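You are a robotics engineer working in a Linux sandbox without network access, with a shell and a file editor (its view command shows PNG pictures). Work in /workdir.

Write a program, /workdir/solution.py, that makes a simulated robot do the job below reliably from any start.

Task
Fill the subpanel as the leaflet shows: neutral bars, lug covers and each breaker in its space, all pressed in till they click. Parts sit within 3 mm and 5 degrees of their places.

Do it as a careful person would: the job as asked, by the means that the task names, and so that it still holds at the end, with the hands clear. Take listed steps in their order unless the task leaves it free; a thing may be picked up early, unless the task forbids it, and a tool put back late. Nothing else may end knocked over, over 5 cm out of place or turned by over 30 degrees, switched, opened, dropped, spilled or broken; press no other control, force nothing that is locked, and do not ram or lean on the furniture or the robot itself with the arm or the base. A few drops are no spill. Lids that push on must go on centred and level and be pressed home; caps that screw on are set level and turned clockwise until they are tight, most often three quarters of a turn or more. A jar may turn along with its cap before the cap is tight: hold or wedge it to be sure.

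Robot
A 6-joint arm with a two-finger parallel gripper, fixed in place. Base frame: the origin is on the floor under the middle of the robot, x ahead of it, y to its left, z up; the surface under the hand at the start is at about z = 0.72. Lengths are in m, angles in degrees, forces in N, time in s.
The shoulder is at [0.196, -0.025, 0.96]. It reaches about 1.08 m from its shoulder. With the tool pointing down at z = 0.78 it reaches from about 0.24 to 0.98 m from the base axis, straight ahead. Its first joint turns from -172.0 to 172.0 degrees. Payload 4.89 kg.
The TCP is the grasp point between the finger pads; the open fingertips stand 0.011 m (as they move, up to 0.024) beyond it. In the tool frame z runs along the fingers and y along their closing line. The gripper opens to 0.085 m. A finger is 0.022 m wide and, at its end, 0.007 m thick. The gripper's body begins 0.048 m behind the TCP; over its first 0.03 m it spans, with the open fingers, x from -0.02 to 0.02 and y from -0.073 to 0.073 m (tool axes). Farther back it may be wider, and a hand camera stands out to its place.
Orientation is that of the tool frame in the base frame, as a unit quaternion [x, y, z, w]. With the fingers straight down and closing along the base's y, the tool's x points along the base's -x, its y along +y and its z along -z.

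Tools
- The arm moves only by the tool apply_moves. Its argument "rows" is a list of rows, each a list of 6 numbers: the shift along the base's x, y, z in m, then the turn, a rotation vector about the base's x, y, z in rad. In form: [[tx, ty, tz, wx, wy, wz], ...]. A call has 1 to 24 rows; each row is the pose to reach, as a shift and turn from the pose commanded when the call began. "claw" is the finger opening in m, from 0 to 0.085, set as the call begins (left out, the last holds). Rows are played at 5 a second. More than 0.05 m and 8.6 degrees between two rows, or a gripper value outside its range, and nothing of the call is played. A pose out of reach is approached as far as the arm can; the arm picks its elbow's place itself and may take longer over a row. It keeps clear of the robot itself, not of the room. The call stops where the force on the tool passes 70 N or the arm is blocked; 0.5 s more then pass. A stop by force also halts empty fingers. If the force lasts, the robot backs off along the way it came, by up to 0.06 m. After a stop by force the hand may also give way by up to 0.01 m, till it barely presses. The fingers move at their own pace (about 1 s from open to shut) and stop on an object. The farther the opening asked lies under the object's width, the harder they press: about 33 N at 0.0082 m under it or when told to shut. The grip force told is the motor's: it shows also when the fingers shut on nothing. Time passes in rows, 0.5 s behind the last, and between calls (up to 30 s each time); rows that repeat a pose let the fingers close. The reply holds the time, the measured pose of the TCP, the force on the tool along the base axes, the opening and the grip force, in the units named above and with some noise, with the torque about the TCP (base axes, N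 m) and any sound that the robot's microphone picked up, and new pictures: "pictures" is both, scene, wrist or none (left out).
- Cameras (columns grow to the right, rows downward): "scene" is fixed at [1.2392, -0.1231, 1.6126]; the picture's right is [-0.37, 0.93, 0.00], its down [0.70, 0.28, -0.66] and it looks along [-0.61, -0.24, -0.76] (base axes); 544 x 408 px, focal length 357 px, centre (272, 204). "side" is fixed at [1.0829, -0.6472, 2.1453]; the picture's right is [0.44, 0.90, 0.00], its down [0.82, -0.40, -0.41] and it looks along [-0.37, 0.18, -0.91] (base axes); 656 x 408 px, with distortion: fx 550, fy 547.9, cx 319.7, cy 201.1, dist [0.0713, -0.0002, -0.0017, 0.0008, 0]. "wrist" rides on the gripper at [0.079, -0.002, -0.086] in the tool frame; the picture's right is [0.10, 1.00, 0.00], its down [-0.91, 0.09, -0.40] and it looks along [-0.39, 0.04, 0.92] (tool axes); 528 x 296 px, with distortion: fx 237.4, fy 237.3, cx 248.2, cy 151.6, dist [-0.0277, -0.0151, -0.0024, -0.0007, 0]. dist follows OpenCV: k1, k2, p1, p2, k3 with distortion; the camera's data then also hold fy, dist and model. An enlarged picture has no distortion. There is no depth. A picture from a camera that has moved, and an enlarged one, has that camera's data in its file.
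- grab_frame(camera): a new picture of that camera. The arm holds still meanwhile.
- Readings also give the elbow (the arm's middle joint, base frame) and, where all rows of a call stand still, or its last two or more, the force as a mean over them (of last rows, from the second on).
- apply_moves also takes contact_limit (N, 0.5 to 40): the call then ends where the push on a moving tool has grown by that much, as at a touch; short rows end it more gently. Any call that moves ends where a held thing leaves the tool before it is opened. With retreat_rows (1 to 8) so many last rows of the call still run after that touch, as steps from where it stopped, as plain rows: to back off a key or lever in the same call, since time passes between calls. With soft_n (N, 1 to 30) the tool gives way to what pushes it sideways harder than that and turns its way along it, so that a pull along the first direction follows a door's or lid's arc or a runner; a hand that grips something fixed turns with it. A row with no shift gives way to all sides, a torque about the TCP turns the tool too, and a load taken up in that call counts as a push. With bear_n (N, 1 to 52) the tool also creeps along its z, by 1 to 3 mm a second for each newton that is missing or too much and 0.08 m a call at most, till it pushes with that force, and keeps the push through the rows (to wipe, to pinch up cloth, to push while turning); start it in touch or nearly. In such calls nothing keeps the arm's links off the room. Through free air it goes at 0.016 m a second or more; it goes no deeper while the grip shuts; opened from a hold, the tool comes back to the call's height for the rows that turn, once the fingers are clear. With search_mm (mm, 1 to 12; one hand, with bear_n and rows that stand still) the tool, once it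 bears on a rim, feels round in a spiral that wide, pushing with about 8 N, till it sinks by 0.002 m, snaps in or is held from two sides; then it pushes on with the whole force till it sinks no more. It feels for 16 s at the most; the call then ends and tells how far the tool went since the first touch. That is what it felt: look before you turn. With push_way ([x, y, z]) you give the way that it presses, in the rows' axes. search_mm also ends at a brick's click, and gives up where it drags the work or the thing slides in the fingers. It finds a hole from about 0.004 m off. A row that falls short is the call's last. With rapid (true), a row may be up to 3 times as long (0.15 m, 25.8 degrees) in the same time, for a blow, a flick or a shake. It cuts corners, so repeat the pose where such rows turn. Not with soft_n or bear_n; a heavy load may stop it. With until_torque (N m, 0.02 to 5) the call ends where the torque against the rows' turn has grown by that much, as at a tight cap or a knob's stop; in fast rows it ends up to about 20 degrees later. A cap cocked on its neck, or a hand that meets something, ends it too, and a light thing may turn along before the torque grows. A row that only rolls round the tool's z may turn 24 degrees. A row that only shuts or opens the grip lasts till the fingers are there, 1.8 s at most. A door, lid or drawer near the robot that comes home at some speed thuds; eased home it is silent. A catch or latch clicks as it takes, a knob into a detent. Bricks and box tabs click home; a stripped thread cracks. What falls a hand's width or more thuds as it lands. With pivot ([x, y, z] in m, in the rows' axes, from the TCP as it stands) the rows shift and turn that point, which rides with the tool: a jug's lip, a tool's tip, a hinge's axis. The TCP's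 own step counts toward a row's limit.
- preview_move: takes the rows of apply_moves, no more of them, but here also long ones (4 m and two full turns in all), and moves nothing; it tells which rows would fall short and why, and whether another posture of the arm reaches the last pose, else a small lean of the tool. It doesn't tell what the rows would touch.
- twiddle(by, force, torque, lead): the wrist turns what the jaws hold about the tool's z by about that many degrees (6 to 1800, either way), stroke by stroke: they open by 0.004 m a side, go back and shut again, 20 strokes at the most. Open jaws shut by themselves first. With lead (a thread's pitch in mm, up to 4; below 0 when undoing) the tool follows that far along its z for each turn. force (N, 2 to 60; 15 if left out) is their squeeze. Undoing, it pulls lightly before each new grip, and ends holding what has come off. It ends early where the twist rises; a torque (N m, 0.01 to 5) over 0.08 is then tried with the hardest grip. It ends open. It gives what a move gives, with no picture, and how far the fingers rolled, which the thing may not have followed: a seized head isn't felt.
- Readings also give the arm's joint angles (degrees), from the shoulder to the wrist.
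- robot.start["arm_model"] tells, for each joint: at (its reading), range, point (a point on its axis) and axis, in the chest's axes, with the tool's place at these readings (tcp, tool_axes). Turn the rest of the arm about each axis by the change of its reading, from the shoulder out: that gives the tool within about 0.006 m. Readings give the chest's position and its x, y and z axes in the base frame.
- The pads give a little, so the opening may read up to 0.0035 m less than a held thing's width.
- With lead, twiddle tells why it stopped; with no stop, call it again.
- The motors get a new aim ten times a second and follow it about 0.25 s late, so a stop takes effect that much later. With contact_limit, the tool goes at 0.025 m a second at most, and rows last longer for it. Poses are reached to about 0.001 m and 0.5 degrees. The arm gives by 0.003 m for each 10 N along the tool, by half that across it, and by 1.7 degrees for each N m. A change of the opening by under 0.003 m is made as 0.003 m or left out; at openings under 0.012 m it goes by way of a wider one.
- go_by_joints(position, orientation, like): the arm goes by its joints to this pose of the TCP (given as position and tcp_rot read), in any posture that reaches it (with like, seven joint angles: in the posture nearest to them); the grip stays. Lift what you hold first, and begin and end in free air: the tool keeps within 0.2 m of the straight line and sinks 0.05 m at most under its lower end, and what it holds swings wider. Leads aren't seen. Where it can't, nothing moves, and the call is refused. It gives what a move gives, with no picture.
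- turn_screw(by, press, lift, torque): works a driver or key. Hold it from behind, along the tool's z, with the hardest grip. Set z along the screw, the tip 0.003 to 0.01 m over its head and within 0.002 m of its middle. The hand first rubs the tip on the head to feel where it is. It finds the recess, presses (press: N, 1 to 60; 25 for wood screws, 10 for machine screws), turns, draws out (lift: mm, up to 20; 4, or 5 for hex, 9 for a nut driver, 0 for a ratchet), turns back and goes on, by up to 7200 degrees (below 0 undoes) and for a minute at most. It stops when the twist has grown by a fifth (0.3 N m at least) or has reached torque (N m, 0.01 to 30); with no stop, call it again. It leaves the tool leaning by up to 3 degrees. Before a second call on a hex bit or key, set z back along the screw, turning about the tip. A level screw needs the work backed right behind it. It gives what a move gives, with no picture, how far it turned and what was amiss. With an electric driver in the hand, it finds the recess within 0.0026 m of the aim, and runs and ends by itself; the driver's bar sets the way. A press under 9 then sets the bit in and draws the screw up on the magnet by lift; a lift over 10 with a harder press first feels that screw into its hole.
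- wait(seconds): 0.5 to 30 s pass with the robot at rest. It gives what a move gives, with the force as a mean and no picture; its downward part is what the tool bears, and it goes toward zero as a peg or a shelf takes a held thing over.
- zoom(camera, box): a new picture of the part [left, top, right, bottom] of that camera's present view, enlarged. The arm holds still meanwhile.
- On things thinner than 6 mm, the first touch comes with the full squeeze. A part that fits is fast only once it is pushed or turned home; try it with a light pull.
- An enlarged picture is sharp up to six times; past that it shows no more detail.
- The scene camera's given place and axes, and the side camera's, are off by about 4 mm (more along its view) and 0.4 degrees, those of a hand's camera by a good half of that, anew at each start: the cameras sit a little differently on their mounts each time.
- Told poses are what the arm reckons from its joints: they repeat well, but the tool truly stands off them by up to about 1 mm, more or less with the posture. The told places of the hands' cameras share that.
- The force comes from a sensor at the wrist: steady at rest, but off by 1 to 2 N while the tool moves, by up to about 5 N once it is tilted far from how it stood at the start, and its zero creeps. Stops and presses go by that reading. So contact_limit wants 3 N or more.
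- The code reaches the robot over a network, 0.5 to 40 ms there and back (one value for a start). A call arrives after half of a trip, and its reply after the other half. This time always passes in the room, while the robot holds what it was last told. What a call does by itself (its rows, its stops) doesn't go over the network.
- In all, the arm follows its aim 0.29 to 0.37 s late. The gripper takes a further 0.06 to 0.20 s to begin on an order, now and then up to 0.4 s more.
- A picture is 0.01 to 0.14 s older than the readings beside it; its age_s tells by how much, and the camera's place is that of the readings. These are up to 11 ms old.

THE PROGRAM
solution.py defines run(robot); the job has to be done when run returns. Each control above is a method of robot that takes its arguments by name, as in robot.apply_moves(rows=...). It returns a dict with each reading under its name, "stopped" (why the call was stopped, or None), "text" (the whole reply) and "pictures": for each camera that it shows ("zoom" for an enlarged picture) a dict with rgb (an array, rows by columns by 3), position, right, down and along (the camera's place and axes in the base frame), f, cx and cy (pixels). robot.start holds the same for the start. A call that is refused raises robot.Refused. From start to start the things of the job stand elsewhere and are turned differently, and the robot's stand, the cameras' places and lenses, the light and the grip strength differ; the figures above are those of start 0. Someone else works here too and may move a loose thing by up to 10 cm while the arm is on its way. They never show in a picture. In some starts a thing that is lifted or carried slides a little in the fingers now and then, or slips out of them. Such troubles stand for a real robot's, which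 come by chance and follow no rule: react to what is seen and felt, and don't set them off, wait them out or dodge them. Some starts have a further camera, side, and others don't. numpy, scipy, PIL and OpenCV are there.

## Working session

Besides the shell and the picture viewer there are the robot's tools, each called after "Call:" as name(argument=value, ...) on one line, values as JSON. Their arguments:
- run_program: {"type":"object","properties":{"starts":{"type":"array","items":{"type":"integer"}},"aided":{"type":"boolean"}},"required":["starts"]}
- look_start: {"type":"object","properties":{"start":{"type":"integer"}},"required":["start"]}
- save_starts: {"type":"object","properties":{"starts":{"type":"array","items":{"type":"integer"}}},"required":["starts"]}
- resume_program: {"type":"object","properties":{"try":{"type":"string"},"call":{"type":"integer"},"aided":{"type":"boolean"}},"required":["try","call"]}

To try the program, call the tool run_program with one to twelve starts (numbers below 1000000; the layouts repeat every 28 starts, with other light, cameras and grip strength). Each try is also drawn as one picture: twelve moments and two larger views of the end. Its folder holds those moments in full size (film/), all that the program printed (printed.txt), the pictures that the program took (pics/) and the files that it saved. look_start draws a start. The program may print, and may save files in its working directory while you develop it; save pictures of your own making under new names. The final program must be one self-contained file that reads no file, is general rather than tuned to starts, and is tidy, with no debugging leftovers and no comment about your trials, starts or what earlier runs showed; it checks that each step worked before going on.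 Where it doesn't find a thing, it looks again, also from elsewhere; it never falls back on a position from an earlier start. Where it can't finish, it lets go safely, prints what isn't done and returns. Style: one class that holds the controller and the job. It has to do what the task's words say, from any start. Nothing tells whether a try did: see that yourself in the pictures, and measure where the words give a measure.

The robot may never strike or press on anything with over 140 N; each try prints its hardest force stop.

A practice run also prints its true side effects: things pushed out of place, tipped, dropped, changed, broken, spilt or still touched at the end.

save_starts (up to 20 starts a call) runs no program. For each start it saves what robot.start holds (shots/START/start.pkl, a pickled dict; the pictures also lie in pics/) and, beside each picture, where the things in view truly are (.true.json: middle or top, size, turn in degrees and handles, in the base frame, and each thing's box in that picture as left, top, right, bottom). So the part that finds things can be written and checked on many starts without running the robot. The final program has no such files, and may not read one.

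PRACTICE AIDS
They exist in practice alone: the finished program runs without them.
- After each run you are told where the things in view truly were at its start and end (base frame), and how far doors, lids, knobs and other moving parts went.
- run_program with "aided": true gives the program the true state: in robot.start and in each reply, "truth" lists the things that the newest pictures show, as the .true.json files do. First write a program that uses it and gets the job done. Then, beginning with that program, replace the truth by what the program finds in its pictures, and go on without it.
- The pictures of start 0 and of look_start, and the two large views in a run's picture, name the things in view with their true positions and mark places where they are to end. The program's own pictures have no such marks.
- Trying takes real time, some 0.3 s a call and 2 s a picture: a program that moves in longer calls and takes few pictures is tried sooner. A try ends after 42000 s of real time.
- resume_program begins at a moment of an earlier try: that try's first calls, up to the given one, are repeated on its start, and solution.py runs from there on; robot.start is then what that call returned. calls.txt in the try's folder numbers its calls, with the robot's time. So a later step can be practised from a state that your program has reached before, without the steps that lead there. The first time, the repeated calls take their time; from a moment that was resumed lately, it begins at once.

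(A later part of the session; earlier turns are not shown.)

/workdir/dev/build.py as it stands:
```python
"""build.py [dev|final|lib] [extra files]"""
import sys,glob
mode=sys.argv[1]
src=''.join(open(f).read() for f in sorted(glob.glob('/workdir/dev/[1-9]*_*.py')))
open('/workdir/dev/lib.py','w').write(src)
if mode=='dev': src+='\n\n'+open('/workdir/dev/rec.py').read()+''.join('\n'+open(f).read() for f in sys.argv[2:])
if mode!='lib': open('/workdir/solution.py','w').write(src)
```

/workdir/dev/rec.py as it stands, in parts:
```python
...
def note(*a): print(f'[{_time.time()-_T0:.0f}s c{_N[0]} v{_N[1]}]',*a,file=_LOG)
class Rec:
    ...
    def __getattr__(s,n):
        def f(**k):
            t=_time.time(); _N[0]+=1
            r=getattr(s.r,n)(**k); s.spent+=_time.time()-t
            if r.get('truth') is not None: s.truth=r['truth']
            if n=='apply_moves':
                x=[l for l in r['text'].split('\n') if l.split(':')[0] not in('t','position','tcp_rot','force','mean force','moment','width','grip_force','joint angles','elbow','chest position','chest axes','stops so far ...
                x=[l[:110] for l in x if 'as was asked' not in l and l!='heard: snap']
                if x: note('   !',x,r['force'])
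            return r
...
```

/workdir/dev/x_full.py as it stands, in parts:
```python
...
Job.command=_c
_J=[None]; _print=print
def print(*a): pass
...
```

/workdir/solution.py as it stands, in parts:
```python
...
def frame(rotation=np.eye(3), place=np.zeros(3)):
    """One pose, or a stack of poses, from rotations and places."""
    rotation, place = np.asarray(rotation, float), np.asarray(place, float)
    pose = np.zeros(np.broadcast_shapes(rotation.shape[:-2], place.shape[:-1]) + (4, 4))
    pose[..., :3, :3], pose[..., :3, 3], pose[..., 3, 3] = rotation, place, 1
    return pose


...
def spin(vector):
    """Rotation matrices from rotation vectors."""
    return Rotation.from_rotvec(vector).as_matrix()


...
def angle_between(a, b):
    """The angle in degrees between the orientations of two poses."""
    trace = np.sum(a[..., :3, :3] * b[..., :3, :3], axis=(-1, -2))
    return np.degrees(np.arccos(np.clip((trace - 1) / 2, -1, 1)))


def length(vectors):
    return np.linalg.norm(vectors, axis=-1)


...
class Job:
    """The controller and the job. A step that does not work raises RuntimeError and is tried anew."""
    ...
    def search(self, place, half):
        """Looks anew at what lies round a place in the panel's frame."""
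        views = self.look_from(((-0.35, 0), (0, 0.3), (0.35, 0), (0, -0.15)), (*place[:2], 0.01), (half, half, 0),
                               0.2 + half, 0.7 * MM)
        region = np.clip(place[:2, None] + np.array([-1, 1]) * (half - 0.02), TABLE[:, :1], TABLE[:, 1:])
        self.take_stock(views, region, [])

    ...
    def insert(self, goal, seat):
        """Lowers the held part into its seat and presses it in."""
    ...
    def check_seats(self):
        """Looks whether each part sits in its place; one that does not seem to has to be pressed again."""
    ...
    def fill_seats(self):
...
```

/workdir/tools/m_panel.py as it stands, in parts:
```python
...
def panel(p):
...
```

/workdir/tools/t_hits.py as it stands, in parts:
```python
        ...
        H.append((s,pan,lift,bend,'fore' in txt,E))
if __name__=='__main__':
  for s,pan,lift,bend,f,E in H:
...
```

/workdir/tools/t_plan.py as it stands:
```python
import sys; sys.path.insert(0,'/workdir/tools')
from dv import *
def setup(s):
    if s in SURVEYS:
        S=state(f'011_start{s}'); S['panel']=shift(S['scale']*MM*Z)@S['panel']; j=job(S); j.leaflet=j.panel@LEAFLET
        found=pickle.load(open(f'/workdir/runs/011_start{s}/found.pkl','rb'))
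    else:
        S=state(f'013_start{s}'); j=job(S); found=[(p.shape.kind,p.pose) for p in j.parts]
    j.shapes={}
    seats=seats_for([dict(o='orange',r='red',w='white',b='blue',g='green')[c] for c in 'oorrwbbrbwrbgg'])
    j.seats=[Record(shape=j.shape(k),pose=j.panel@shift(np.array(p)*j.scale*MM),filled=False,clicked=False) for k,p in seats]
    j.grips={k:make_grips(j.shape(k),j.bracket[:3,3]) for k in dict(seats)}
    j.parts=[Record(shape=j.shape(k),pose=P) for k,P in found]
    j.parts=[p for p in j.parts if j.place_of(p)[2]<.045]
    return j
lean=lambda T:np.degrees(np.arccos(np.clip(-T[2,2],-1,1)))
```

Call:
run_program(starts=[7,18,3], aided=true)

```text
start 7: the program crashed; ended at 71 s after 37 calls; force stops 0; side effects: none; picture: runs/014_start7/film.png
truly, at the start (base frame, m): neutral bar middle [0.231, -0.562, 0.731], turned -69.0 degrees; neutral bar middle [0.671, 0.002, 0.731], turned -137.0 degrees; yellow lug cover middle [0.242, -0.636, 0.736], turned 170.0 degrees; yellow lug cover middle [0.676, 0.093, 0.724], turned -125.0 degrees; orange double breaker middle [0.726, -0.153, 0.758], turned 50.0 degrees; red breaker middle [0.465, -0.627, 0.758], turned -130.0 degrees; red breaker middle [0.875, -0.144, 0.758], turned -130.0 degrees; white breaker middle [0.771, -0.1, 0.758], turned 50.0 degrees; blue breaker middle [0.428, -0.671, 0.758], turned -130.0 degrees; blue breaker middle [0.283, -0.731, 0.731], turned -130.0 degrees; red breaker middle [0.8, -0.232, 0.758], turned -130.0 degrees; blue breaker middle [0.837, -0.188, 0.758], turned -130.0 degrees; white breaker middle [0.33, -0.62, 0.758], turned -130.0 degrees; red breaker middle [0.745, 0.025, 0.737], turned 32.0 degrees; blue breaker middle [0.39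, -0.715, 0.758], turned 50.0 degrees; green double breaker middle [0.375, -0.567, 0.758], turned 50.0 degrees
truly, at the end (base frame, m): neutral bar middle [0.231, -0.562, 0.731], turned -69.0 degrees; neutral bar middle [0.671, 0.002, 0.731], turned -137.0 degrees; yellow lug cover middle [0.242, -0.636, 0.736], turned 170.0 degrees; yellow lug cover middle [0.676, 0.093, 0.724], turned -125.0 degrees; orange double breaker middle [0.726, -0.153, 0.758], turned 50.0 degrees; red breaker middle [0.465, -0.627, 0.758], turned -130.0 degrees; red breaker middle [0.875, -0.144, 0.758], turned -130.0 degrees; white breaker middle [0.771, -0.1, 0.758], turned 50.0 degrees; blue breaker middle [0.428, -0.671, 0.758], turned -130.0 degrees; blue breaker middle [0.283, -0.731, 0.731], turned -130.0 degrees; red breaker middle [0.8, -0.232, 0.758], turned -130.0 degrees; blue breaker middle [0.837, -0.188, 0.758], turned -130.0 degrees; white breaker middle [0.33, -0.62, 0.758], turned -130.0 degrees; red breaker middle [0.745, 0.025, 0.737], turned 34.0 degrees; blue breaker middle [0.39, -0.715, 0.758], turned 50.0 degrees; green double breaker middle [0.375, -0.567, 0.758], turned 50.0 degrees
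Traceback (most recent call last):
  File "solution.py", line 1891, in run
    try: j.work()
         ~~~~~~^^
  File "solution.py", line 1795, in work
    self.read_leaflet()
    ~~~~~~~~~~~~~~~~~^^
  File "solution.py", line 1842, in g
    if after: after(self,b,r,*a,**k)
              ~~~~~^^^^^^^^^^^^^^^^^
  File "solution.py", line 1867, in <lambda>
    _wrap('read_leaflet',None,lambda j,*a:(note('scale %.3f'%j.scale,''.join(s.shape.kind[0] for s in j.seats)),dump_state(j)))
                                           ~~~~^^^^^^^^^^^^^^^^^^^^^^^^^^^^^^^^^^^^^^^^^^^^^^^^^^^^^^^^^^^^^^^^
  File "solution.py", line 1810, in note
    def note(*a): print(f'[{_time.time()-_T0:.0f}s c{_N[0]} v{_N[1]}]',*a,file=_LOG)
                  ~~~~~^^^^^^^^^^^^^^^^^^^^^^^^^^^^^^^^^^^^^^^^^^^^^^^^^^^^^^^^^^^^^
TypeError: print() got an unexpected keyword argument 'file'

During handling of the above exception, another exception occurred:

Traceback (most recent call last):
  File "solution.py", line 1892, in run
    except Exception: note(_tb.format_exc()); _print('crashed')
                      ~~~~^^^^^^^^^^^^^^^^^^
  File "solution.py", line 1810, in note
    def note(*a): print(f'[{_time.time()-_T0:.0f}s c{_N[0]} v{_N[1]}]',*a,file=_LOG)
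                  ~~~~~^^^^^^^^^^^^^^^^^^^^^^^^^^^^^^^^^^^^^^^^^^^^^^^^^^^^^^^^^^^^^
TypeError: print() got an unexpected keyword argument 'file'

start 18: the program crashed; ended at 76 s after 38 calls; force stops 0; side effects: none; picture: runs/014_start18/film.png
truly, at the start (base frame, m): neutral bar middle [0.211, -0.658, 0.736], turned -142.0 degrees; neutral bar middle [0.657, -0.153, 0.738], turned -61.0 degrees; yellow lug cover middle [0.158, -0.646, 0.741], turned -80.0 degrees; yellow lug cover middle [0.694, -0.087, 0.741], turned -20.0 degrees; orange double breaker middle [0.713, -0.256, 0.763], turned 44.0 degrees; red breaker middle [0.78, -0.342, 0.763], turned -136.0 degrees; red breaker middle [0.365, -0.748, 0.763], turned -136.0 degrees; white breaker middle [0.231, -0.728, 0.763], turned 44.0 degrees; blue breaker middle [0.324, -0.788, 0.763], turned -136.0 degrees; blue breaker middle [0.272, -0.687, 0.763], turned 44.0 degrees; red breaker middle [0.821, -0.302, 0.763], turned -136.0 degrees; blue breaker middle [0.804, -0.167, 0.763], turned 44.0 degrees; white breaker middle [0.407, -0.707, 0.763], turned 44.0 degrees; red breaker middle [0.862, -0.261, 0.763], turned -136.0 degrees; blue breaker middle [0.762, -0.207, 0.763], turned -136.0 degrees; green double breaker middle [0.322, -0.639, 0.763], turned 44.0 degrees
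truly, at the end (base frame, m): neutral bar middle [0.211, -0.658, 0.736], turned -142.0 degrees; neutral bar middle [0.657, -0.153, 0.738], turned -61.0 degrees; yellow lug cover middle [0.158, -0.646, 0.741], turned -80.0 degrees; yellow lug cover middle [0.694, -0.087, 0.741], turned -20.0 degrees; orange double breaker middle [0.713, -0.256, 0.763], turned 44.0 degrees; red breaker middle [0.78, -0.342, 0.763], turned -136.0 degrees; red breaker middle [0.365, -0.748, 0.763], turned -136.0 degrees; white breaker middle [0.231, -0.728, 0.763], turned 44.0 degrees; blue breaker middle [0.324, -0.788, 0.763], turned -136.0 degrees; blue breaker middle [0.272, -0.687, 0.763], turned 44.0 degrees; red breaker middle [0.821, -0.302, 0.763], turned -136.0 degrees; blue breaker middle [0.804, -0.167, 0.763], turned 44.0 degrees; white breaker middle [0.407, -0.707, 0.763], turned 44.0 degrees; red breaker middle [0.862, -0.261, 0.763], turned -136.0 degrees; blue breaker middle [0.762, -0.207, 0.763], turned -136.0 degrees; green double breaker middle [0.322, -0.639, 0.763], turned 44.0 degrees
Traceback (most recent call last):
  File "solution.py", line 1891, in run
    try: j.work()
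         ~~~~~~^^
  File "solution.py", line 1795, in work
    self.read_leaflet()
    ~~~~~~~~~~~~~~~~~^^
  File "solution.py", line 1842, in g
    if after: after(self,b,r,*a,**k)
              ~~~~~^^^^^^^^^^^^^^^^^
  File "solution.py", line 1867, in <lambda>
    _wrap('read_leaflet',None,lambda j,*a:(note('scale %.3f'%j.scale,''.join(s.shape.kind[0] for s in j.seats)),dump_state(j)))
                                           ~~~~^^^^^^^^^^^^^^^^^^^^^^^^^^^^^^^^^^^^^^^^^^^^^^^^^^^^^^^^^^^^^^^^
  File "solution.py", line 1810, in note
    def note(*a): print(f'[{_time.time()-_T0:.0f}s c{_N[0]} v{_N[1]}]',*a,file=_LOG)
                  ~~~~~^^^^^^^^^^^^^^^^^^^^^^^^^^^^^^^^^^^^^^^^^^^^^^^^^^^^^^^^^^^^^
TypeError: print() got an unexpected keyword argument 'file'

During handling of the above exception, another exception occurred:

Traceback (most recent call last):
  File "solution.py", line 1892, in run
    except Exception: note(_tb.format_exc()); _print('crashed')
                      ~~~~^^^^^^^^^^^^^^^^^^
  File "solution.py", line 1810, in note
    def note(*a): print(f'[{_time.time()-_T0:.0f}s c{_N[0]} v{_N[1]}]',*a,file=_LOG)
                  ~~~~~^^^^^^^^^^^^^^^^^^^^^^^^^^^^^^^^^^^^^^^^^^^^^^^^^^^^^^^^^^^^^
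TypeError: print() got an unexpected keyword argument 'file'

start 3: the program crashed; ended at 73 s after 39 calls; force stops 0; side effects: none; picture: runs/014_start3/film.png
truly, at the start (base frame, m): neutral bar middle [0.275, -0.542, 0.735], turned -30.0 degrees; neutral bar middle [0.635, -0.058, 0.732], turned 140.0 degrees; yellow lug cover middle [0.37, -0.774, 0.738], turned -136.0 degrees; yellow lug cover middle [0.733, -0.013, 0.738], turned -57.0 degrees; orange double breaker middle [0.38, -0.588, 0.76], turned -130.0 degrees; red breaker middle [0.479, -0.611, 0.76], turned 46.0 degrees; red breaker middle [0.334, -0.642, 0.76], turned -130.0 degrees; white breaker middle [0.854, -0.194, 0.76], turned 50.0 degrees; blue breaker middle [0.435, -0.694, 0.76], turned -130.0 degrees; blue breaker middle [0.229, -0.677, 0.739], turned -123.0 degrees; red breaker middle [0.892, -0.149, 0.76], turned 50.0 degrees; blue breaker middle [0.397, -0.74, 0.76], turned -130.0 degrees; white breaker middle [0.816, -0.24, 0.76], turned -130.0 degrees; red breaker middle [0.739, 0.086, 0.732], turned 50.0 degrees; blue breaker middle [0.785, -0.104, 0.76], turned 48.0 degrees; green double breaker middle [0.739, -0.159, 0.76], turned -130.0 degrees
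truly, at the end (base frame, m): neutral bar middle [0.275, -0.542, 0.735], turned -30.0 degrees; neutral bar middle [0.635, -0.058, 0.732], turned 140.0 degrees; yellow lug cover middle [0.37, -0.774, 0.738], turned -136.0 degrees; yellow lug cover middle [0.733, -0.013, 0.738], turned -57.0 degrees; orange double breaker middle [0.38, -0.588, 0.76], turned -130.0 degrees; red breaker middle [0.479, -0.611, 0.76], turned 46.0 degrees; red breaker middle [0.334, -0.642, 0.76], turned -130.0 degrees; white breaker middle [0.854, -0.194, 0.76], turned 50.0 degrees; blue breaker middle [0.435, -0.694, 0.76], turned -130.0 degrees; blue breaker middle [0.229, -0.677, 0.739], turned -123.0 degrees; red breaker middle [0.892, -0.149, 0.76], turned 50.0 degrees; blue breaker middle [0.397, -0.74, 0.76], turned -130.0 degrees; white breaker middle [0.816, -0.24, 0.76], turned -130.0 degrees; red breaker middle [0.739, 0.086, 0.732], turned 50.0 degrees; blue breaker middle [0.785, -0.104, 0.76], turned 48.0 degrees; green double breaker middle [0.739, -0.159, 0.76], turned -130.0 degrees
Traceback (most recent call last):
  File "solution.py", line 1891, in run
    try: j.work()
         ~~~~~~^^
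  File "solution.py", line 1795, in work
    self.read_leaflet()
    ~~~~~~~~~~~~~~~~~^^
  File "solution.py", line 1842, in g
    if after: after(self,b,r,*a,**k)
              ~~~~~^^^^^^^^^^^^^^^^^
  File "solution.py", line 1867, in <lambda>
    _wrap('read_leaflet',None,lambda j,*a:(note('scale %.3f'%j.scale,''.join(s.shape.kind[0] for s in j.seats)),dump_state(j)))
                                           ~~~~^^^^^^^^^^^^^^^^^^^^^^^^^^^^^^^^^^^^^^^^^^^^^^^^^^^^^^^^^^^^^^^^
  File "solution.py", line 1810, in note
    def note(*a): print(f'[{_time.time()-_T0:.0f}s c{_N[0]} v{_N[1]}]',*a,file=_LOG)
                  ~~~~~^^^^^^^^^^^^^^^^^^^^^^^^^^^^^^^^^^^^^^^^^^^^^^^^^^^^^^^^^^^^^
TypeError: print() got an unexpected keyword argument 'file'

During handling of the above exception, another exception occurred:

Traceback (most recent call last):
  File "solution.py", line 1892, in run
    except Exception: note(_tb.format_exc()); _print('crashed')
                      ~~~~^^^^^^^^^^^^^^^^^^
  File "solution.py", line 1810, in note
    def note(*a): print(f'[{_time.time()-_T0:.0f}s c{_N[0]} v{_N[1]}]',*a,file=_LOG)
                  ~~~~~^^^^^^^^^^^^^^^^^^^^^^^^^^^^^^^^^^^^^^^^^^^^^^^^^^^^^^^^^^^^^
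TypeError: print() got an unexpected keyword argument 'file'
```

```bash
cd /workdir && sed -i "s/^def note(\*a): print(/_print=print\ndef note(*a): _print(/" dev/rec.py && sed -i 's/^_J=\[None\]; _print=print/_J=[None]/' dev/x_full.py && python3 dev/build.py dev dev/x_full.py && cat > tools/mock.py <<'E'
"""kinematic mock: runs fill_seats of the dev build with vision stubbed. mock.py starts.."""
import sys,os,pickle,time,re,importlib.util
sys.path.insert(0,'/workdir/tools')
import t_plan,numpy as np
def one(s):
    os.makedirs(f'/tmp/mock{s}',exist_ok=True); os.chdir(f'/tmp/mock{s}')
    sp=importlib.util.spec_from_file_location('sol','/workdir/solution.py'); M=importlib.util.module_from_spec(sp); sp.loader.exec_module(M)
    j0=t_plan.setup(s)
    class R:
        start=j0.robot.start; Refused=KeyError
        def apply_moves(r,rows,claw=None,contact_limit=None):
            rows=np.array(rows); d=np.diff(np.vstack([np.zeros(6),rows]),axis=0); Q=M.spin(np.vstack([np.zeros(3),rows[:,3:]]))
            assert len(rows)<=24 and M.length(d[:,:3]).max()<.05 and M.angle_between(Q[1:],Q[:-1]).max()<8.6,(len(rows),d)
            T=j.tool; T=M.frame(M.spin(rows[-1,3:])@T[:3,:3],T[:3,3]+rows[-1,:3]); w=j.reading['width']; txt=''
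            if claw is not None: w=claw or (r.move.width-M.SQUEEZE if j.tag=='pick' else 0)
            if sys._getframe(4).f_code.co_name=='press': txt='heard: snap'; T=j.tool
            return dict(j.reading,position=T[:3,3],tcp_rot=M.Rotation.from_matrix(T[:3,:3]).as_quat(),width=w,text=txt,stopped=None)
    r=R(); j=M._J[0]=M.Job(M.Rec(r))
    for k,v in vars(j0).items():
        if k!='robot': setattr(j,k,v)
    T=j.panel@M.frame(M.DOWN,[.3,0,.2]); j.reading=dict(j.reading,position=T[:3,3],tcp_rot=M.Rotation.from_matrix(T[:3,:3]).as_quat())
    for x in j.seats: x.tries=0
    pk=M.Job.pick
    def pick(j,m): r.move=m; return pk(j,m)
    sd=M.Job.set_down
    def set_down(j,g): p=j.held; sd(j,g); p.pose=g
    M.Job.pick=pick; M.Job.set_down=set_down; M.Job.pictures=lambda *a:[]; M.refine=lambda sh,p,*a:p
    M.refit=lambda sh,p,*a:M.Record(pose=p,support=1,sure=True)
    M.Job.search=M.Job.check_part=lambda *a:None; M.Job.search_everywhere=lambda j:M.note('NOMOVE')
    t=time.time(); j.fill_seats(); j.check_seats(); out=[]
    for l in open('log.txt'):
        m=re.search(r'PICK (\w\w)\w* up (\d) \[ *(\S+) +(\S+) .*lean (\S+) skew (\d+) (\S+) (.*)',l)
        if m:
            fin=m[8]=='SEAT'
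            if not(fin and m[5]=='0>0'): out.append('%s^%s@%d,%d:%s%s%s%s'%(m[1],m[2],float(m[3])/10,float(m[4])/10,m[5],'s'+m[6] if m[6]!='0' else '',m[7].replace('+20',''),'S' if fin else ''))
        elif 'ERR' in l: out.append('<%s>'%re.sub("[',]",'',l.split('ERR ')[1].strip())[-70:])
        elif 'NOMOVE' in l or 'AWAY' in l: out.append(l.split()[-1])
    print(s,'%d/%d %.0fs c%d'%(sum(x.clicked for x in j.seats),len(j0.parts),time.time()-t,M._N[0]),' '.join(k+('x%d'%n if (n:=len(list(g)))>1 else '') for k,g in M.itertools.groupby(out))[:900],flush=True)
if __name__=='__main__':
    for s in sys.argv[1:]: one(int(s))
E
export OMP_NUM_THREADS=1 OPENBLAS_NUM_THREADS=1; echo 15 24 23 27 | xargs -n1 -P2 timeout 280 python3 tools/mock.py 2>&1 | tail -20
```

```text
15 16/16 2s c329 co^2@23,13:15>15w26S wh^0@-42,-13:30>60w72+13 wh^0@24,-18:5>15w72+13 wh^0@50,0:45>45w72+13 re^0@-25,-16:2>0w72+13 re^0@-50,1:30>60w72+13
24 14/16 12s c496 ba^1@29,11:0>90w18+12 ba^3@48,27:75>15w12S co^2@-30,10:0>0w27 <e is no clear way [set_down set_down carry travel] [-305.  109.  107.]> AWAY gr^2@-27,0:0>0w75+10 ba^1@-30,6:0>90w18 ba^0@-30,24:45>45w12 ba^2@-30,25:15>15w12S <there is no clear way [insert carry travel] [-309.  254.  112.]> AWAY NOMOVEx2 co^5@49,18:45>45w27 co^4@49,23:60>30w27S gr^2@-51,19:0>0w49x16 bl^0@-45,6:43>60w43 bl^2@-38,-11:15>15w24
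27 16/16 2s c319 ba^2@29,10:15>15w12+12S ba^1@-36,12:15>75w18 ba^0@-36,24:75>15w12S co^5@-49,13:45>45w26 co^1@-50,22:30>60w26 wh^0@-43,-11:30>60w74+11 bl^0@-45,3:50>60w74+11
23 13/16 26s c587 ba^1@27,11:15>75w17 ba^0@50,11:45>45w11 NOMOVEx4 bl^0@-43,4:24>45w72+6 bl^2@-50,4:0>0w23x31 bl^2@31,-10:1>0w41S wh^2@-36,-10:15>15w23 re^0@34,15:45>45w72+13
```

Call:
run_program(starts=[7,18,27], aided=true)

```text
start 7: the program ran to its end; ended at 1543 s after 971 calls; force stops 0; side effects: none; picture: runs/015_start7/film.png
truly, at the start (base frame, m): neutral bar middle [0.231, -0.562, 0.731], turned -69.0 degrees; neutral bar middle [0.671, 0.002, 0.731], turned -137.0 degrees; yellow lug cover middle [0.242, -0.636, 0.736], turned 170.0 degrees; yellow lug cover middle [0.676, 0.093, 0.724], turned -125.0 degrees; orange double breaker middle [0.726, -0.153, 0.758], turned 50.0 degrees; red breaker middle [0.465, -0.627, 0.758], turned -130.0 degrees; red breaker middle [0.875, -0.144, 0.758], turned -130.0 degrees; white breaker middle [0.771, -0.1, 0.758], turned 50.0 degrees; blue breaker middle [0.428, -0.671, 0.758], turned -130.0 degrees; blue breaker middle [0.283, -0.731, 0.731], turned -130.0 degrees; red breaker middle [0.8, -0.232, 0.758], turned -130.0 degrees; blue breaker middle [0.837, -0.188, 0.758], turned -130.0 degrees; white breaker middle [0.33, -0.62, 0.758], turned -130.0 degrees; red breaker middle [0.745, 0.025, 0.737], turned 32.0 degrees; blue breaker middle [0.39, -0.715, 0.758], turned 50.0 degrees; green double breaker middle [0.375, -0.567, 0.758], turned 50.0 degrees
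truly, at the end (base frame, m): neutral bar middle [0.562, -0.483, 0.776], turned -130.0 degrees; neutral bar middle [0.52, -0.006, 0.717], turned -19.0 degrees; yellow lug cover middle [0.399, -0.408, 0.775], turned -41.0 degrees; yellow lug cover middle [0.446, -0.353, 0.775], turned -130.0 degrees; orange double breaker middle [0.456, -0.472, 0.779], turned 49.0 degrees; red breaker middle [0.48, -0.444, 0.779], turned 50.0 degrees; red breaker middle [0.558, -0.351, 0.779], turned 50.0 degrees; white breaker middle [0.59, -0.314, 0.779], turned 50.0 degrees; blue breaker middle [0.527, -0.388, 0.779], turned 50.0 degrees; blue breaker middle [0.621, -0.276, 0.779], turned 50.0 degrees; red breaker middle [0.495, -0.425, 0.779], turned 50.0 degrees; blue breaker middle [0.543, -0.369, 0.779], turned 50.0 degrees; white breaker middle [0.511, -0.406, 0.78], turned 50.0 degrees; red breaker middle [0.605, -0.295, 0.78], turned 50.0 degrees; blue breaker middle [0.574, -0.332, 0.779], turned 50.0 degrees; green double breaker middle [0.645, -0.249, 0.78], turned 50.0 degrees
15 clicked

start 18: the program ran to its end; ended at 1683 s after 1009 calls; force stops 4, the hardest at 78 N; side effects: the hand isn't clear of sp bar1; picture: runs/015_start18/film.png
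truly, at the start (base frame, m): neutral bar middle [0.211, -0.658, 0.736], turned -142.0 degrees; neutral bar middle [0.657, -0.153, 0.738], turned -61.0 degrees; yellow lug cover middle [0.158, -0.646, 0.741], turned -80.0 degrees; yellow lug cover middle [0.694, -0.087, 0.741], turned -20.0 degrees; orange double breaker middle [0.713, -0.256, 0.763], turned 44.0 degrees; red breaker middle [0.78, -0.342, 0.763], turned -136.0 degrees; red breaker middle [0.365, -0.748, 0.763], turned -136.0 degrees; white breaker middle [0.231, -0.728, 0.763], turned 44.0 degrees; blue breaker middle [0.324, -0.788, 0.763], turned -136.0 degrees; blue breaker middle [0.272, -0.687, 0.763], turned 44.0 degrees; red breaker middle [0.821, -0.302, 0.763], turned -136.0 degrees; blue breaker middle [0.804, -0.167, 0.763], turned 44.0 degrees; white breaker middle [0.407, -0.707, 0.763], turned 44.0 degrees; red breaker middle [0.862, -0.261, 0.763], turned -136.0 degrees; blue breaker middle [0.762, -0.207, 0.763], turned -136.0 degrees; green double breaker middle [0.322, -0.639, 0.763], turned 44.0 degrees
truly, at the end (base frame, m): neutral bar middle [0.642, -0.45, 0.781], turned 44.0 degrees; neutral bar middle [0.518, -0.572, 0.781], turned -135.0 degrees; yellow lug cover middle [0.361, -0.481, 0.78], turned 45.0 degrees; yellow lug cover middle [0.413, -0.431, 0.78], turned -45.0 degrees; orange double breaker middle [0.412, -0.55, 0.784], turned 44.0 degrees; red breaker middle [0.439, -0.524, 0.784], turned 44.0 degrees; red breaker middle [0.456, -0.507, 0.784], turned 44.0 degrees; white breaker middle [0.561, -0.405, 0.784], turned 44.0 degrees; blue breaker middle [0.491, -0.473, 0.784], turned 44.0 degrees; blue breaker middle [0.596, -0.37, 0.784], turned 44.0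 degrees; red breaker middle [0.578, -0.388, 0.784], turned 44.0 degrees; blue breaker middle [0.544, -0.422, 0.784], turned 44.0 degrees; white breaker middle [0.474, -0.49, 0.784], turned 44.0 degrees; red breaker middle [0.527, -0.439, 0.784], turned 44.0 degrees; blue breaker middle [0.509, -0.456, 0.784], turned 44.0 degrees; green double breaker middle [0.623, -0.344, 0.784], turned 44.0 degrees
16 clicked

start 27: the program ran to its end; ended at 1501 s after 969 calls; force stops 0; side effects: none; picture: runs/015_start27/film.png
truly, at the start (base frame, m): neutral bar middle [0.22, -0.573, 0.737], turned -85.0 degrees; neutral bar middle [0.688, -0.103, 0.74], turned -133.0 degrees; yellow lug cover middle [0.123, -0.66, 0.728], turned -122.0 degrees; yellow lug cover middle [0.654, -0.081, 0.743], turned 129.0 degrees; orange double breaker middle [0.747, -0.188, 0.765], turned 47.0 degrees; red breaker middle [0.795, -0.137, 0.765], turned 47.0 degrees; red breaker middle [0.42, -0.697, 0.765], turned 47.0 degrees; white breaker middle [0.348, -0.78, 0.743], turned -133.0 degrees; blue breaker middle [0.858, -0.229, 0.765], turned -133.0 degrees; blue breaker middle [0.225, -0.702, 0.737], turned -133.0 degrees; red breaker middle [0.898, -0.186, 0.765], turned 47.0 degrees; blue breaker middle [0.813, -0.31, 0.765], turned -136.0 degrees; white breaker middle [0.46, -0.655, 0.765], turned -133.0 degrees; red breaker middle [0.835, -0.094, 0.765], turned -133.0 degrees; blue breaker middle [0.324, -0.64, 0.765], turned 47.0 degrees; green double breaker middle [0.372, -0.589, 0.765], turned 47.0 degrees
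truly, at the end (base frame, m): neutral bar middle [0.685, -0.387, 0.783], turned 47.0 degrees; neutral bar middle [0.566, -0.515, 0.783], turned 47.0 degrees; yellow lug cover middle [0.455, -0.378, 0.781], turned -132.0 degrees; yellow lug cover middle [0.405, -0.431, 0.781], turned 46.0 degrees; orange double breaker middle [0.459, -0.498, 0.786], turned 47.0 degrees; red breaker middle [0.501, -0.453, 0.786], turned 47.0 degrees; red breaker middle [0.484, -0.471, 0.786], turned 47.0 degrees; white breaker middle [0.603, -0.345, 0.786], turned 47.0 degrees; blue breaker middle [0.586, -0.363, 0.786], turned 47.0 degrees; blue breaker middle [0.636, -0.309, 0.786], turned 47.0 degrees; red breaker middle [0.569, -0.38, 0.786], turned 47.0 degrees; blue breaker middle [0.535, -0.417, 0.786], turned 47.0 degrees; white breaker middle [0.518, -0.435, 0.786], turned 47.0 degrees; red breaker middle [0.619, -0.327, 0.786], turned 47.0 degrees; blue breaker middle [0.552, -0.398, 0.786], turned 47.0 degrees; green double breaker middle [0.662, -0.282, 0.786], turned 47.0 degrees
16 clicked
```

```bash
cd /workdir; for s in 7 18 27; do echo "== $s"; grep -v '  at \|  fit \|  seat \|clicked True\|lean 0>0 .*SEAT' runs/015_start$s/log.txt | sed 's/^\[[0-9]*s /[/; s/  */ /g' | cut -c1-170; done
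```

```text
== 7
[c37 v20] scale 0.962 bbccorrwbbrbwrbg
[c69 v43] inspect 8 parts of 16 re^0@41,10 ba^1@35,14 co^3@42,19
[c75 v46] inspect 8 parts of 16 re^0@41,10 ba^1@35,14 co^3@42,19
[c81 v49] inspect 8 parts of 16 re^0@41,10 ba^1@35,14 co^3@42,19
[c114 v70] inspect 16 parts of 16 re^0@41,10 ba^1@35,14 co^3@42,19 bl^0@-45,-3 ba^1@-35,11
[c120 v73] inspect 16 parts of 16 re^0@41,10 ba^1@35,14 co^3@42,19 bl^0@-45,-3 ba^1@-35,11
[c120 v73] survey 16 parts of 16 re^0@41,10 ba^1@35,14 co^3@42,19 bl^0@-45,-3 ba^1@-35,11
[c120 v73] PICK bar up 1 [-360. 113. 6.] lean 15>75 skew 0 w17+6 ('table', np.int64(0), array([-294., 276., 34.]))
[c135 v76] PICK bar up 0 [-295. 267. 34.] lean 75>15 skew 0 w12+20 SEAT
[c163 v82] PICK bar up 1 [354. 142. 6.] lean 0>90 skew 0 w17+20 ('table', np.int64(3), array([333., 251., 34.]))
[c178 v85] PICK bar up 3 [335. 242. 34.] lean 75>15 skew 0 w12+20 SEAT
[c189 v88] ERR held so, the part cannot be put there ['insert', 'opening_for'] [ 37. -89. 102.]
[c190 v88] PUT AWAY
[c203 v91] inspect 14 parts of 15 re^0@41,10 co^3@42,19 bl^0@-45,-3
[c226 v106] inspect 15 parts of 15 re^0@41,9 co^3@42,19 bl^0@-45,-3 ba^1@24,25
[c226 v106] search 15 parts of 15 re^0@41,9 co^3@42,19 bl^0@-45,-3 ba^1@24,25
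[c258 v129] inspect 8 parts of 15 re^0@41,9 co^3@42,19 ba^1@24,25
[c264 v132] inspect 8 parts of 15 re^0@41,9 co^3@42,19 ba^1@24,25
[c272 v135] inspect 8 parts of 15 re^0@41,9 co^3@42,19 ba^1@24,25
[c307 v158] inspect 15 parts of 15 re^0@41,9 co^3@42,19 ba^1@24,25 bl^0@-45,-3
[c307 v158] survey 15 parts of 15 re^0@41,9 co^3@42,19 ba^1@24,25 bl^0@-45,-3
[c339 v179] inspect 8 parts of 15 re^0@41,10 co^1@42,19 ba^1@24,25
[c345 v182] inspect 8 parts of 15 re^0@41,10 co^1@42,19 ba^1@24,25
[c353 v185] inspect 8 parts of 15 re^0@41,10 co^1@42,19 ba^1@24,25
[c388 v208] inspect 15 parts of 15 re^0@41,10 co^1@42,19 ba^1@24,25 bl^0@-45,-3
[c388 v208] survey 15 parts of 15 re^0@41,10 co^1@42,19 ba^1@24,25 bl^0@-45,-3
[c420 v229] inspect 8 parts of 15 re^0@41,10 co^3@42,19 ba^1@24,25
[c426 v232] inspect 8 parts of 15 re^0@41,10 co^3@42,19 ba^1@24,25
[c434 v235] inspect 8 parts of 15 re^0@41,10 co^3@42,19 ba^1@24,25
[c467 v256] inspect 15 parts of 15 re^0@41,10 co^3@42,19 ba^1@24,25 bl^0@-45,-3
[c467 v256] survey 15 parts of 15 re^0@41,10 co^3@42,19 ba^1@24,25 bl^0@-45,-3
[c494 v262] PICK cover up 3 [426. 196. -1.] lean 0>0 skew 0 w26+20 ('table', np.int64(3), array([474., 228., -1.]))
[c508 v265] PICK cover up 3 [485. 228. -6.] lean 60>30 skew 0 w26+20 SEAT
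[c518 v269] inspect 14 parts of 14 re^0@41,10 co^3@48,22 ba^1@24,25 bl^0@-45,-3
[c518 v269] PICK cover up 3 [483. 227. -2.] lean 60>30 skew 0 w26+20 SEAT
[c797 v329] PICK red up 0 [419. 100. 12.] lean 13>75 skew 0 w73+12 ('table', np.int64(2), array([495., 217., -14.]))
[c804 v331] ERR there is no clear way ['set_down', 'carry', 'travel'] [417. 107. 102.]
[c805 v331] PUT AWAY
[c816 v334] inspect 4 parts of 4 re^0@36,24 ba^1@24,25 bl^0@-45,-3
[c816 v334] PICK red up 0 [366. 241. -2.] lean 45>45 skew 0 w73+12 ('table', np.int64(2), array([405., 252., -14.]))
[c836 v338] ! ['the forearm leant on something, up to 5 N'] [-0.7, 1.1, 0.9]
[c836 v338] ERR the forearm leant on something ['pick', 'slide', '_c'] [407. 249. 48.]
[c849 v346] search 4 parts of 4 ba^1@24,25 bl^0@-45,-3
[c876 v352] PICK blue up 0 [-455. -36. 5.] lean 15>0 skew 0 w73+12 ('table', np.int64(0), array([-530., -39., -3.]))
[c891 v355] PICK blue up 0 [-505. -18. -1.] lean 30>60 skew 0 w73+12 ('table', np.int64(2), array([-510., -38., -14.]))
[c971 v378] END 1125.3365819454193 t 1542.9
== 18
[c38 v21] scale 0.965 bbccorrwbbrbwrbg
[c96 v60] inspect 16 parts of 16 ba^1@-36,6
[c96 v60] survey 16 parts of 16 ba^1@-36,6
[c123 v66] PICK cover up 2 [-396. 109. 11.] lean 0>0 skew 0 w26+6 ('table', np.int64(2), array([-460., 237., -14.]))
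[c136 v69] PICK blue up 2 [-343. -1. 33.] lean 0>0 skew 0 w24+6 ('table', np.int64(2), array([-505., -3., -14.]))
[c149 v72] PICK bar up 1 [-366. 63. 6.] lean 15>75 skew 0 w17+20 ('table', np.int64(3), array([-392., 289., 34.]))
[c163 v75] PICK bar up 3 [-400. 287. 33.] lean 75>15 skew 0 w12+20 SEAT
[c193 v81] ERR there is no clear way ['pick', 'travel'] [ 82. -89. 103.]
[c315 v107] ! ['stopped in row 3: the force on the tool passed its limit at 70 N (the readings are from after the stop); the c'] [0.0, 0.4, 1.2]
[c315 v107] ERR stopped in row 3: the force on the tool passed its limit at 70 N (the readings are from af ['insert', 'press', '_c'] [-111. -0. 84.]
[c316 v107] ! ['heard: pop'] [-0.2, 0.4, -2.7]
[c316 v107] PUT AWAY
[c327 v110] inspect 11 parts of 11 
[c368 v118] ! ['heard: thud', 'stopped in row 9: the held thing left the tool; the commanded pose is now the measured one'] [-0.4, 0.1, -0.4]
[c368 v118] ERR stopped in row 9: the held thing left the tool; the commanded pose is now the measured one ['insert', 'carry', 'travel', '_c'] [202. -76. 160.]
[c391 v133] inspect 10 parts of 10 re^2@23,-7
[c391 v133] search 10 parts of 10 re^2@23,-7
[c417 v139] ! ['stopped in row 3: the force on the tool passed its limit at 70 N (the readings are from after the stop); the c'] [0.5, -0.5, 0.5]
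[c417 v139] ERR stopped in row 3: the force on the tool passed its limit at 70 N (the readings are from af ['insert', 'press', '_c'] [-84. -0. 85.]
[c418 v139] ! ['heard: pop'] [-0.2, 1.1, -2.6]
[c418 v139] PUT AWAY
[c429 v142] inspect 10 parts of 10 re^2@23,-7
[c456 v148] ! ['stopped in row 2: the force on the tool passed its limit at 75 N (the readings are from after the stop); the c'] [-0.8, 0.8, -0.7]
[c456 v148] ERR stopped in row 2: the force on the tool passed its limit at 75 N (the readings are from af ['insert', 'press', '_c'] [-86. -0. 84.]
[c457 v148] ! ['heard: pop'] [1.0, 0.4, -2.2]
[c457 v148] PUT AWAY
[c468 v151] inspect 10 parts of 10 re^2@23,-7
[c624 v182] ! ['stopped in row 5: the held thing left the tool; the commanded pose is now the measured one'] [0.9, 0.4, -0.1]
[c624 v182] ERR stopped in row 5: the held thing left the tool; the commanded pose is now the measured one ['pick', 'slide', '_c'] [403. 1. 104.]
[c637 v190] search 5 parts of 5 re^2@23,-7
[c690 v202] ! ['stopped in row 3: the force on the tool passed its limit at 78 N (the readings are from after the stop); the c'] [1.0, 1.8, -0.6]
[c690 v202] ERR stopped in row 3: the force on the tool passed its limit at 78 N (the readings are from af ['insert', 'press', '_c'] [63. -0. 85.]
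[c691 v202] ! ['heard: pop'] [-0.1, 0.8, -1.4]
[c691 v202] PUT AWAY
[c702 v205] inspect 4 parts of 4 re^2@23,-7
[c732 v211] PICK red up 2 [232. -70. 33.] lean 10>45 skew 0 w73+12 ('table', np.int64(2), array([505., -18., -14.]))
[c814 v226] -> clicked False
[c814 v226] PRESS HOME blue
[c830 v226] ! ['stopped in row 2: the held thing left the tool; the commanded pose is now the measured one'] [-0.1, 1.6, 0.9]
[c830 v226] ERR stopped in row 2: the held thing left the tool; the commanded pose is now the measured one ['press_home', 'press', '_c'] [109. -3. 58.]
[c831 v226] PRESS HOME blue
[c835 v226] -> False False
[c853 v237] inspect 3 parts of 2 bl^0@13,0 ba^5@15,12
[c859 v240] inspect 2 parts of 2 bl^0@13,0
[c859 v240] search 2 parts of 2 bl^0@13,0
[c859 v240] PICK blue up 0 [138. -2. 42.] lean 20>75 skew 0 w42+20 ('table', np.int64(2), array([475., 232., -14.]))
[c882 v245] ! ['stopped in row 22: the held thing left the tool; the commanded pose is now the measured one'] [0.1, 2.5, 0.0]
[c882 v245] ERR stopped in row 22: the held thing left the tool; the commanded pose is now the measured on ['insert', 'carry', 'travel', '_c'] [239. 79. 154.]
[c901 v256] inspect 5 parts of 2 ba^5@13,5 ba^5@19,0 or^5@14,2
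[c907 v259] inspect 4 parts of 2 ba^5@19,0 or^5@14,2
[c913 v262] inspect 3 parts of 2 or^5@14,2
[c919 v265] inspect 2 parts of 2 
[c919 v265] search 2 parts of 2 
[c919 v265] PICK blue up 2 [267. 93. 37.] lean 8>0 skew 0 w42+20 SEAT
[c990 v285] PRESS HOME bar
[c1009 v285] -> True True
[c1009 v285] END 1469.9782645702362 t 1683.2
== 27
[c39 v22] scale 0.972 bbccorrwbbrbwrbg
[c106 v71] inspect 16 parts of 16 bl^0@-45,2 ba^1@-36,12 wh^0@-43,-11 co^5@-49,13
[c112 v74] inspect 16 parts of 16 bl^0@-45,2 ba^1@-36,12 wh^0@-43,-11 co^5@-49,13
[c118 v77] inspect 16 parts of 16 bl^0@-45,2 ba^1@-36,12 wh^0@-43,-11 co^5@-49,13
[c125 v80] inspect 16 parts of 16 bl^0@-45,2 ba^1@-36,12 wh^0@-43,-11 co^5@-49,13
[c125 v80] survey 16 parts of 16 bl^0@-45,2 ba^1@-36,12 wh^0@-43,-11 co^5@-49,13
[c151 v86] PICK bar up 1 [-367. 122. 5.] lean 15>75 skew 0 w18+20 ('table', np.int64(0), array([-357., 255., 34.]))
[c160 v88] ! ["out of reach, approached as far as the arm can: row 4 (row 4: the arm would meet the robot's body; short by 0."] [1.0, 0.9, 3.0]
[c160 v88] ERR out of reach ['set_down', 'carry', 'travel', '_c'] [-383. 233. 189.]
[c161 v88] ! ["out of reach, approached as far as the arm can: row 1 (row 1: the arm would meet the robot's body; short by 0."] [0.9, 1.3, 2.6]
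[c162 v88] ! ["out of reach, approached as far as the arm can: row 1 (row 1: the arm would meet the robot's body; short by 0."] [1.0, 1.5, 2.7]
[c163 v88] ! ["out of reach, approached as far as the arm can: row 1 (row 1: the arm would meet the robot's body; short by 0."] [1.1, 1.5, 2.6]
[c163 v88] PUT AWAY
[c164 v88] ! ["out of reach, approached as far as the arm can: row 1 (row 1: the arm would meet the robot's body; short by 0."] [0.9, 1.3, 2.6]
[c164 v88] ERR out of reach ['put_away', 'travel', '_c'] [-382. 233. 190.]
[c165 v88] ! ["out of reach, approached as far as the arm can: row 1 (row 1: the arm would meet the robot's body; short by 0."] [0.9, 1.6, 2.8]
[c166 v88] ! ["out of reach, approached as far as the arm can: row 1 (row 1: the arm would meet the robot's body; short by 0."] [0.8, 1.7, 2.8]
[c167 v88] ! ["out of reach, approached as far as the arm can: row 1 (row 1: the arm would meet the robot's body; short by 0."] [0.8, 1.4, 2.6]
[c167 v88] PUT AWAY
[c168 v88] ! ["out of reach, approached as far as the arm can: row 1 (row 1: the arm would meet the robot's body; short by 0."] [1.0, 1.5, 2.6]
[c168 v88] ERR out of reach ['put_away', 'travel', '_c'] [-382. 233. 190.]
[c169 v88] ! ["out of reach, approached as far as the arm can: row 1 (row 1: the arm would meet the robot's body; short by 0."] [1.0, 1.4, 2.5]
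[c170 v88] ! ["out of reach, approached as far as the arm can: row 1 (row 1: the arm would meet the robot's body; short by 0."] [0.9, 1.3, 2.8]
[c171 v88] ! ["out of reach, approached as far as the arm can: row 1 (row 1: the arm would meet the robot's body; short by 0."] [1.0, 1.5, 2.8]
[c171 v88] PUT AWAY
[c172 v88] ! ["out of reach, approached as far as the arm can: row 1 (row 1: the arm would meet the robot's body; short by 0."] [0.8, 1.4, 2.5]
[c172 v88] ERR out of reach ['put_away', 'travel', '_c'] [-382. 233. 190.]
[c173 v88] ! ["out of reach, approached as far as the arm can: row 1 (row 1: the arm would meet the robot's body; short by 0."] [0.8, 1.1, 2.6]
[c174 v88] ! ["out of reach, approached as far as the arm can: row 1 (row 1: the arm would meet the robot's body; short by 0."] [0.9, 1.4, 2.5]
[c175 v88] ! ["out of reach, approached as far as the arm can: row 1 (row 1: the arm would meet the robot's body; short by 0."] [0.6, 1.2, 2.9]
[c175 v88] PUT AWAY
[c176 v88] ! ["out of reach, approached as far as the arm can: row 1 (row 1: the arm would meet the robot's body; short by 0."] [0.9, 1.4, 2.5]
[c176 v88] ERR out of reach ['put_away', 'travel', '_c'] [-382. 233. 190.]
[c177 v88] ! ["out of reach, approached as far as the arm can: row 1 (row 1: the arm would meet the robot's body; short by 0."] [1.0, 1.4, 2.7]
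[c178 v88] ! ["out of reach, approached as far as the arm can: row 1 (row 1: the arm would meet the robot's body; short by 0."] [0.6, 1.4, 2.6]
[c179 v88] ! ["out of reach, approached as far as the arm can: row 1 (row 1: the arm would meet the robot's body; short by 0."] [1.0, 1.4, 2.4]
[c179 v88] PUT AWAY
[c180 v88] ! ["out of reach, approached as far as the arm can: row 1 (row 1: the arm would meet the robot's body; short by 0."] [1.1, 1.3, 2.6]
[c180 v88] ERR out of reach ['put_away', 'travel', '_c'] [-382. 233. 190.]
[c181 v88] ! ["out of reach, approached as far as the arm can: row 1 (row 1: the arm would meet the robot's body; short by 0."] [1.1, 1.3, 2.5]
[c182 v88] ! ["out of reach, approached as far as the arm can: row 1 (row 1: the arm would meet the robot's body; short by 0."] [1.0, 1.4, 2.8]
[c183 v88] ! ["out of reach, approached as far as the arm can: row 1 (row 1: the arm would meet the robot's body; short by 0."] [0.9, 1.3, 2.9]
[c183 v88] PUT AWAY
[c194 v91] inspect 15 parts of 15 bl^0@-45,2 ba^0@-53,7 wh^0@-43,-11 co^5@-49,13
[c194 v91] PICK bar up 0 [-531. 71. 35.] lean 0>0 skew 0 w12+20 ('table', np.int64(0), array([-380., 256., 34.]))
[c204 v94] ERR held so, the part cannot be put there ['set_down', 'opening_for'] [-381. 247. 189.]
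[c205 v94] PUT AWAY
[c218 v97] inspect 14 parts of 15 bl^0@-45,2 wh^0@-43,-11 co^5@-49,13
[c232 v107] search 15 parts of 15 bl^0@-45,2 wh^0@-43,-11 co^5@-49,13
[c239 v109] ERR there is no clear way ['insert', 'carry', 'travel'] [-442. 248. 110.]
[c240 v109] PUT AWAY
[c252 v112] inspect 15 parts of 15 bl^0@-45,2 wh^0@-43,-11 co^5@-49,13
[c304 v124] -> clicked False
[c304 v124] PRESS HOME cover
[c316 v124] -> True True
[c316 v124] PICK cover up 5 [-496. 133. -4.] lean 45>45 skew 0 w26+20 ('table', np.int64(1), array([-511., 225., -1.]))
[c331 v127] PICK cover up 1 [-500. 222. -1.] lean 30>60 skew 0 w26+20 ('table', np.int64(2), array([-500., 227., -15.]))
[c578 v184] PICK white up 0 [-431. -113. 12.] lean 30>60 skew 0 w74+11 ('table', np.int64(2), array([-500., 222., -15.]))
[c646 v199] PICK blue up 0 [-458. 30. 6.] lean 49>60 skew 0 w74+11 ('table', np.int64(2), array([-510., 17., -15.]))
[c729 v222] PRESS HOME bar
[c747 v222] -> True True
[c747 v222] PRESS HOME red
[c763 v222] ! ['stopped in row 3: the held thing left the tool; the commanded pose is now the measured one'] [-0.4, 0.5, 1.7]
[c763 v222] ERR stopped in row 3: the held thing left the tool; the commanded pose is now the measured one ['press_home', 'press', '_c'] [-111. -0. 83.]
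[c764 v222] PRESS HOME red
[c780 v222] ! ['stopped in row 3: the held thing left the tool; the commanded pose is now the measured one'] [0.0, -0.4, 0.3]
[c780 v222] ERR stopped in row 3: the held thing left the tool; the commanded pose is now the measured one ['press_home', 'press', '_c'] [-112. -1. 84.]
[c781 v222] PRESS HOME red
[c797 v222] ! ['stopped in row 3: the held thing left the tool; the commanded pose is now the measured one'] [0.4, -0.5, 0.6]
[c797 v222] ERR stopped in row 3: the held thing left the tool; the commanded pose is now the measured one ['press_home', 'press', '_c'] [-111. -1. 84.]
[c798 v222] PRESS HOME red
[c814 v222] ! ['stopped in row 3: the held thing left the tool; the commanded pose is now the measured one'] [-0.1, -0.2, 0.7]
[c814 v222] ERR stopped in row 3: the held thing left the tool; the commanded pose is now the measured one ['press_home', 'press', '_c'] [-112. -0. 84.]
[c815 v222] PRESS HOME red
[c831 v222] ! ['stopped in row 3: the held thing left the tool; the commanded pose is now the measured one'] [0.3, -0.2, 0.9]
[c831 v222] ERR stopped in row 3: the held thing left the tool; the commanded pose is now the measured one ['press_home', 'press', '_c'] [-111. -1. 84.]
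[c832 v222] PRESS HOME red
[c848 v222] ! ['stopped in row 3: the held thing left the tool; the commanded pose is now the measured one'] [0.0, -0.1, 1.6]
[c848 v222] ERR stopped in row 3: the held thing left the tool; the commanded pose is now the measured one ['press_home', 'press', '_c'] [-111. 1. 84.]
[c849 v222] PRESS HOME red
[c865 v222] ! ['stopped in row 3: the held thing left the tool; the commanded pose is now the measured one'] [0.1, 0.0, 1.0]
[c865 v222] ERR stopped in row 3: the held thing left the tool; the commanded pose is now the measured one ['press_home', 'press', '_c'] [-111. -0. 84.]
[c866 v222] PRESS HOME red
[c882 v222] ! ['stopped in row 3: the held thing left the tool; the commanded pose is now the measured one'] [-0.1, -0.3, -0.1]
[c882 v222] ERR stopped in row 3: the held thing left the tool; the commanded pose is now the measured one ['press_home', 'press', '_c'] [-111. -1. 84.]
[c883 v222] PRESS HOME red
[c899 v222] ! ['stopped in row 3: the held thing left the tool; the commanded pose is now the measured one'] [-0.4, -1.0, 2.0]
[c899 v222] ERR stopped in row 3: the held thing left the tool; the commanded pose is now the measured one ['press_home', 'press', '_c'] [-111. 1. 84.]
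[c900 v222] PRESS HOME red
[c916 v222] ! ['stopped in row 3: the held thing left the tool; the commanded pose is now the measured one'] [0.4, -0.6, 1.7]
[c916 v222] ERR stopped in row 3: the held thing left the tool; the commanded pose is now the measured one ['press_home', 'press', '_c'] [-112. -3. 84.]
[c917 v222] PRESS HOME red
[c934 v222] -> True True
[c934 v222] PRESS HOME red
[c950 v222] ! ['stopped in row 3: the held thing left the tool; the commanded pose is now the measured one'] [0.2, -0.8, 3.1]
[c950 v222] ERR stopped in row 3: the held thing left the tool; the commanded pose is now the measured one ['press_home', 'press', '_c'] [-86. -3. 83.]
[c951 v222] PRESS HOME red
[c968 v222] ! ['stopped in row 3: the held thing left the tool; the commanded pose is now the measured one'] [-0.4, -0.2, 0.4]
[c968 v222] ERR stopped in row 3: the held thing left the tool; the commanded pose is now the measured one ['press_home', 'slide', '_c'] [-86. 1. 111.]
[c969 v222] END 1379.1432592868805 t 1501.1
```

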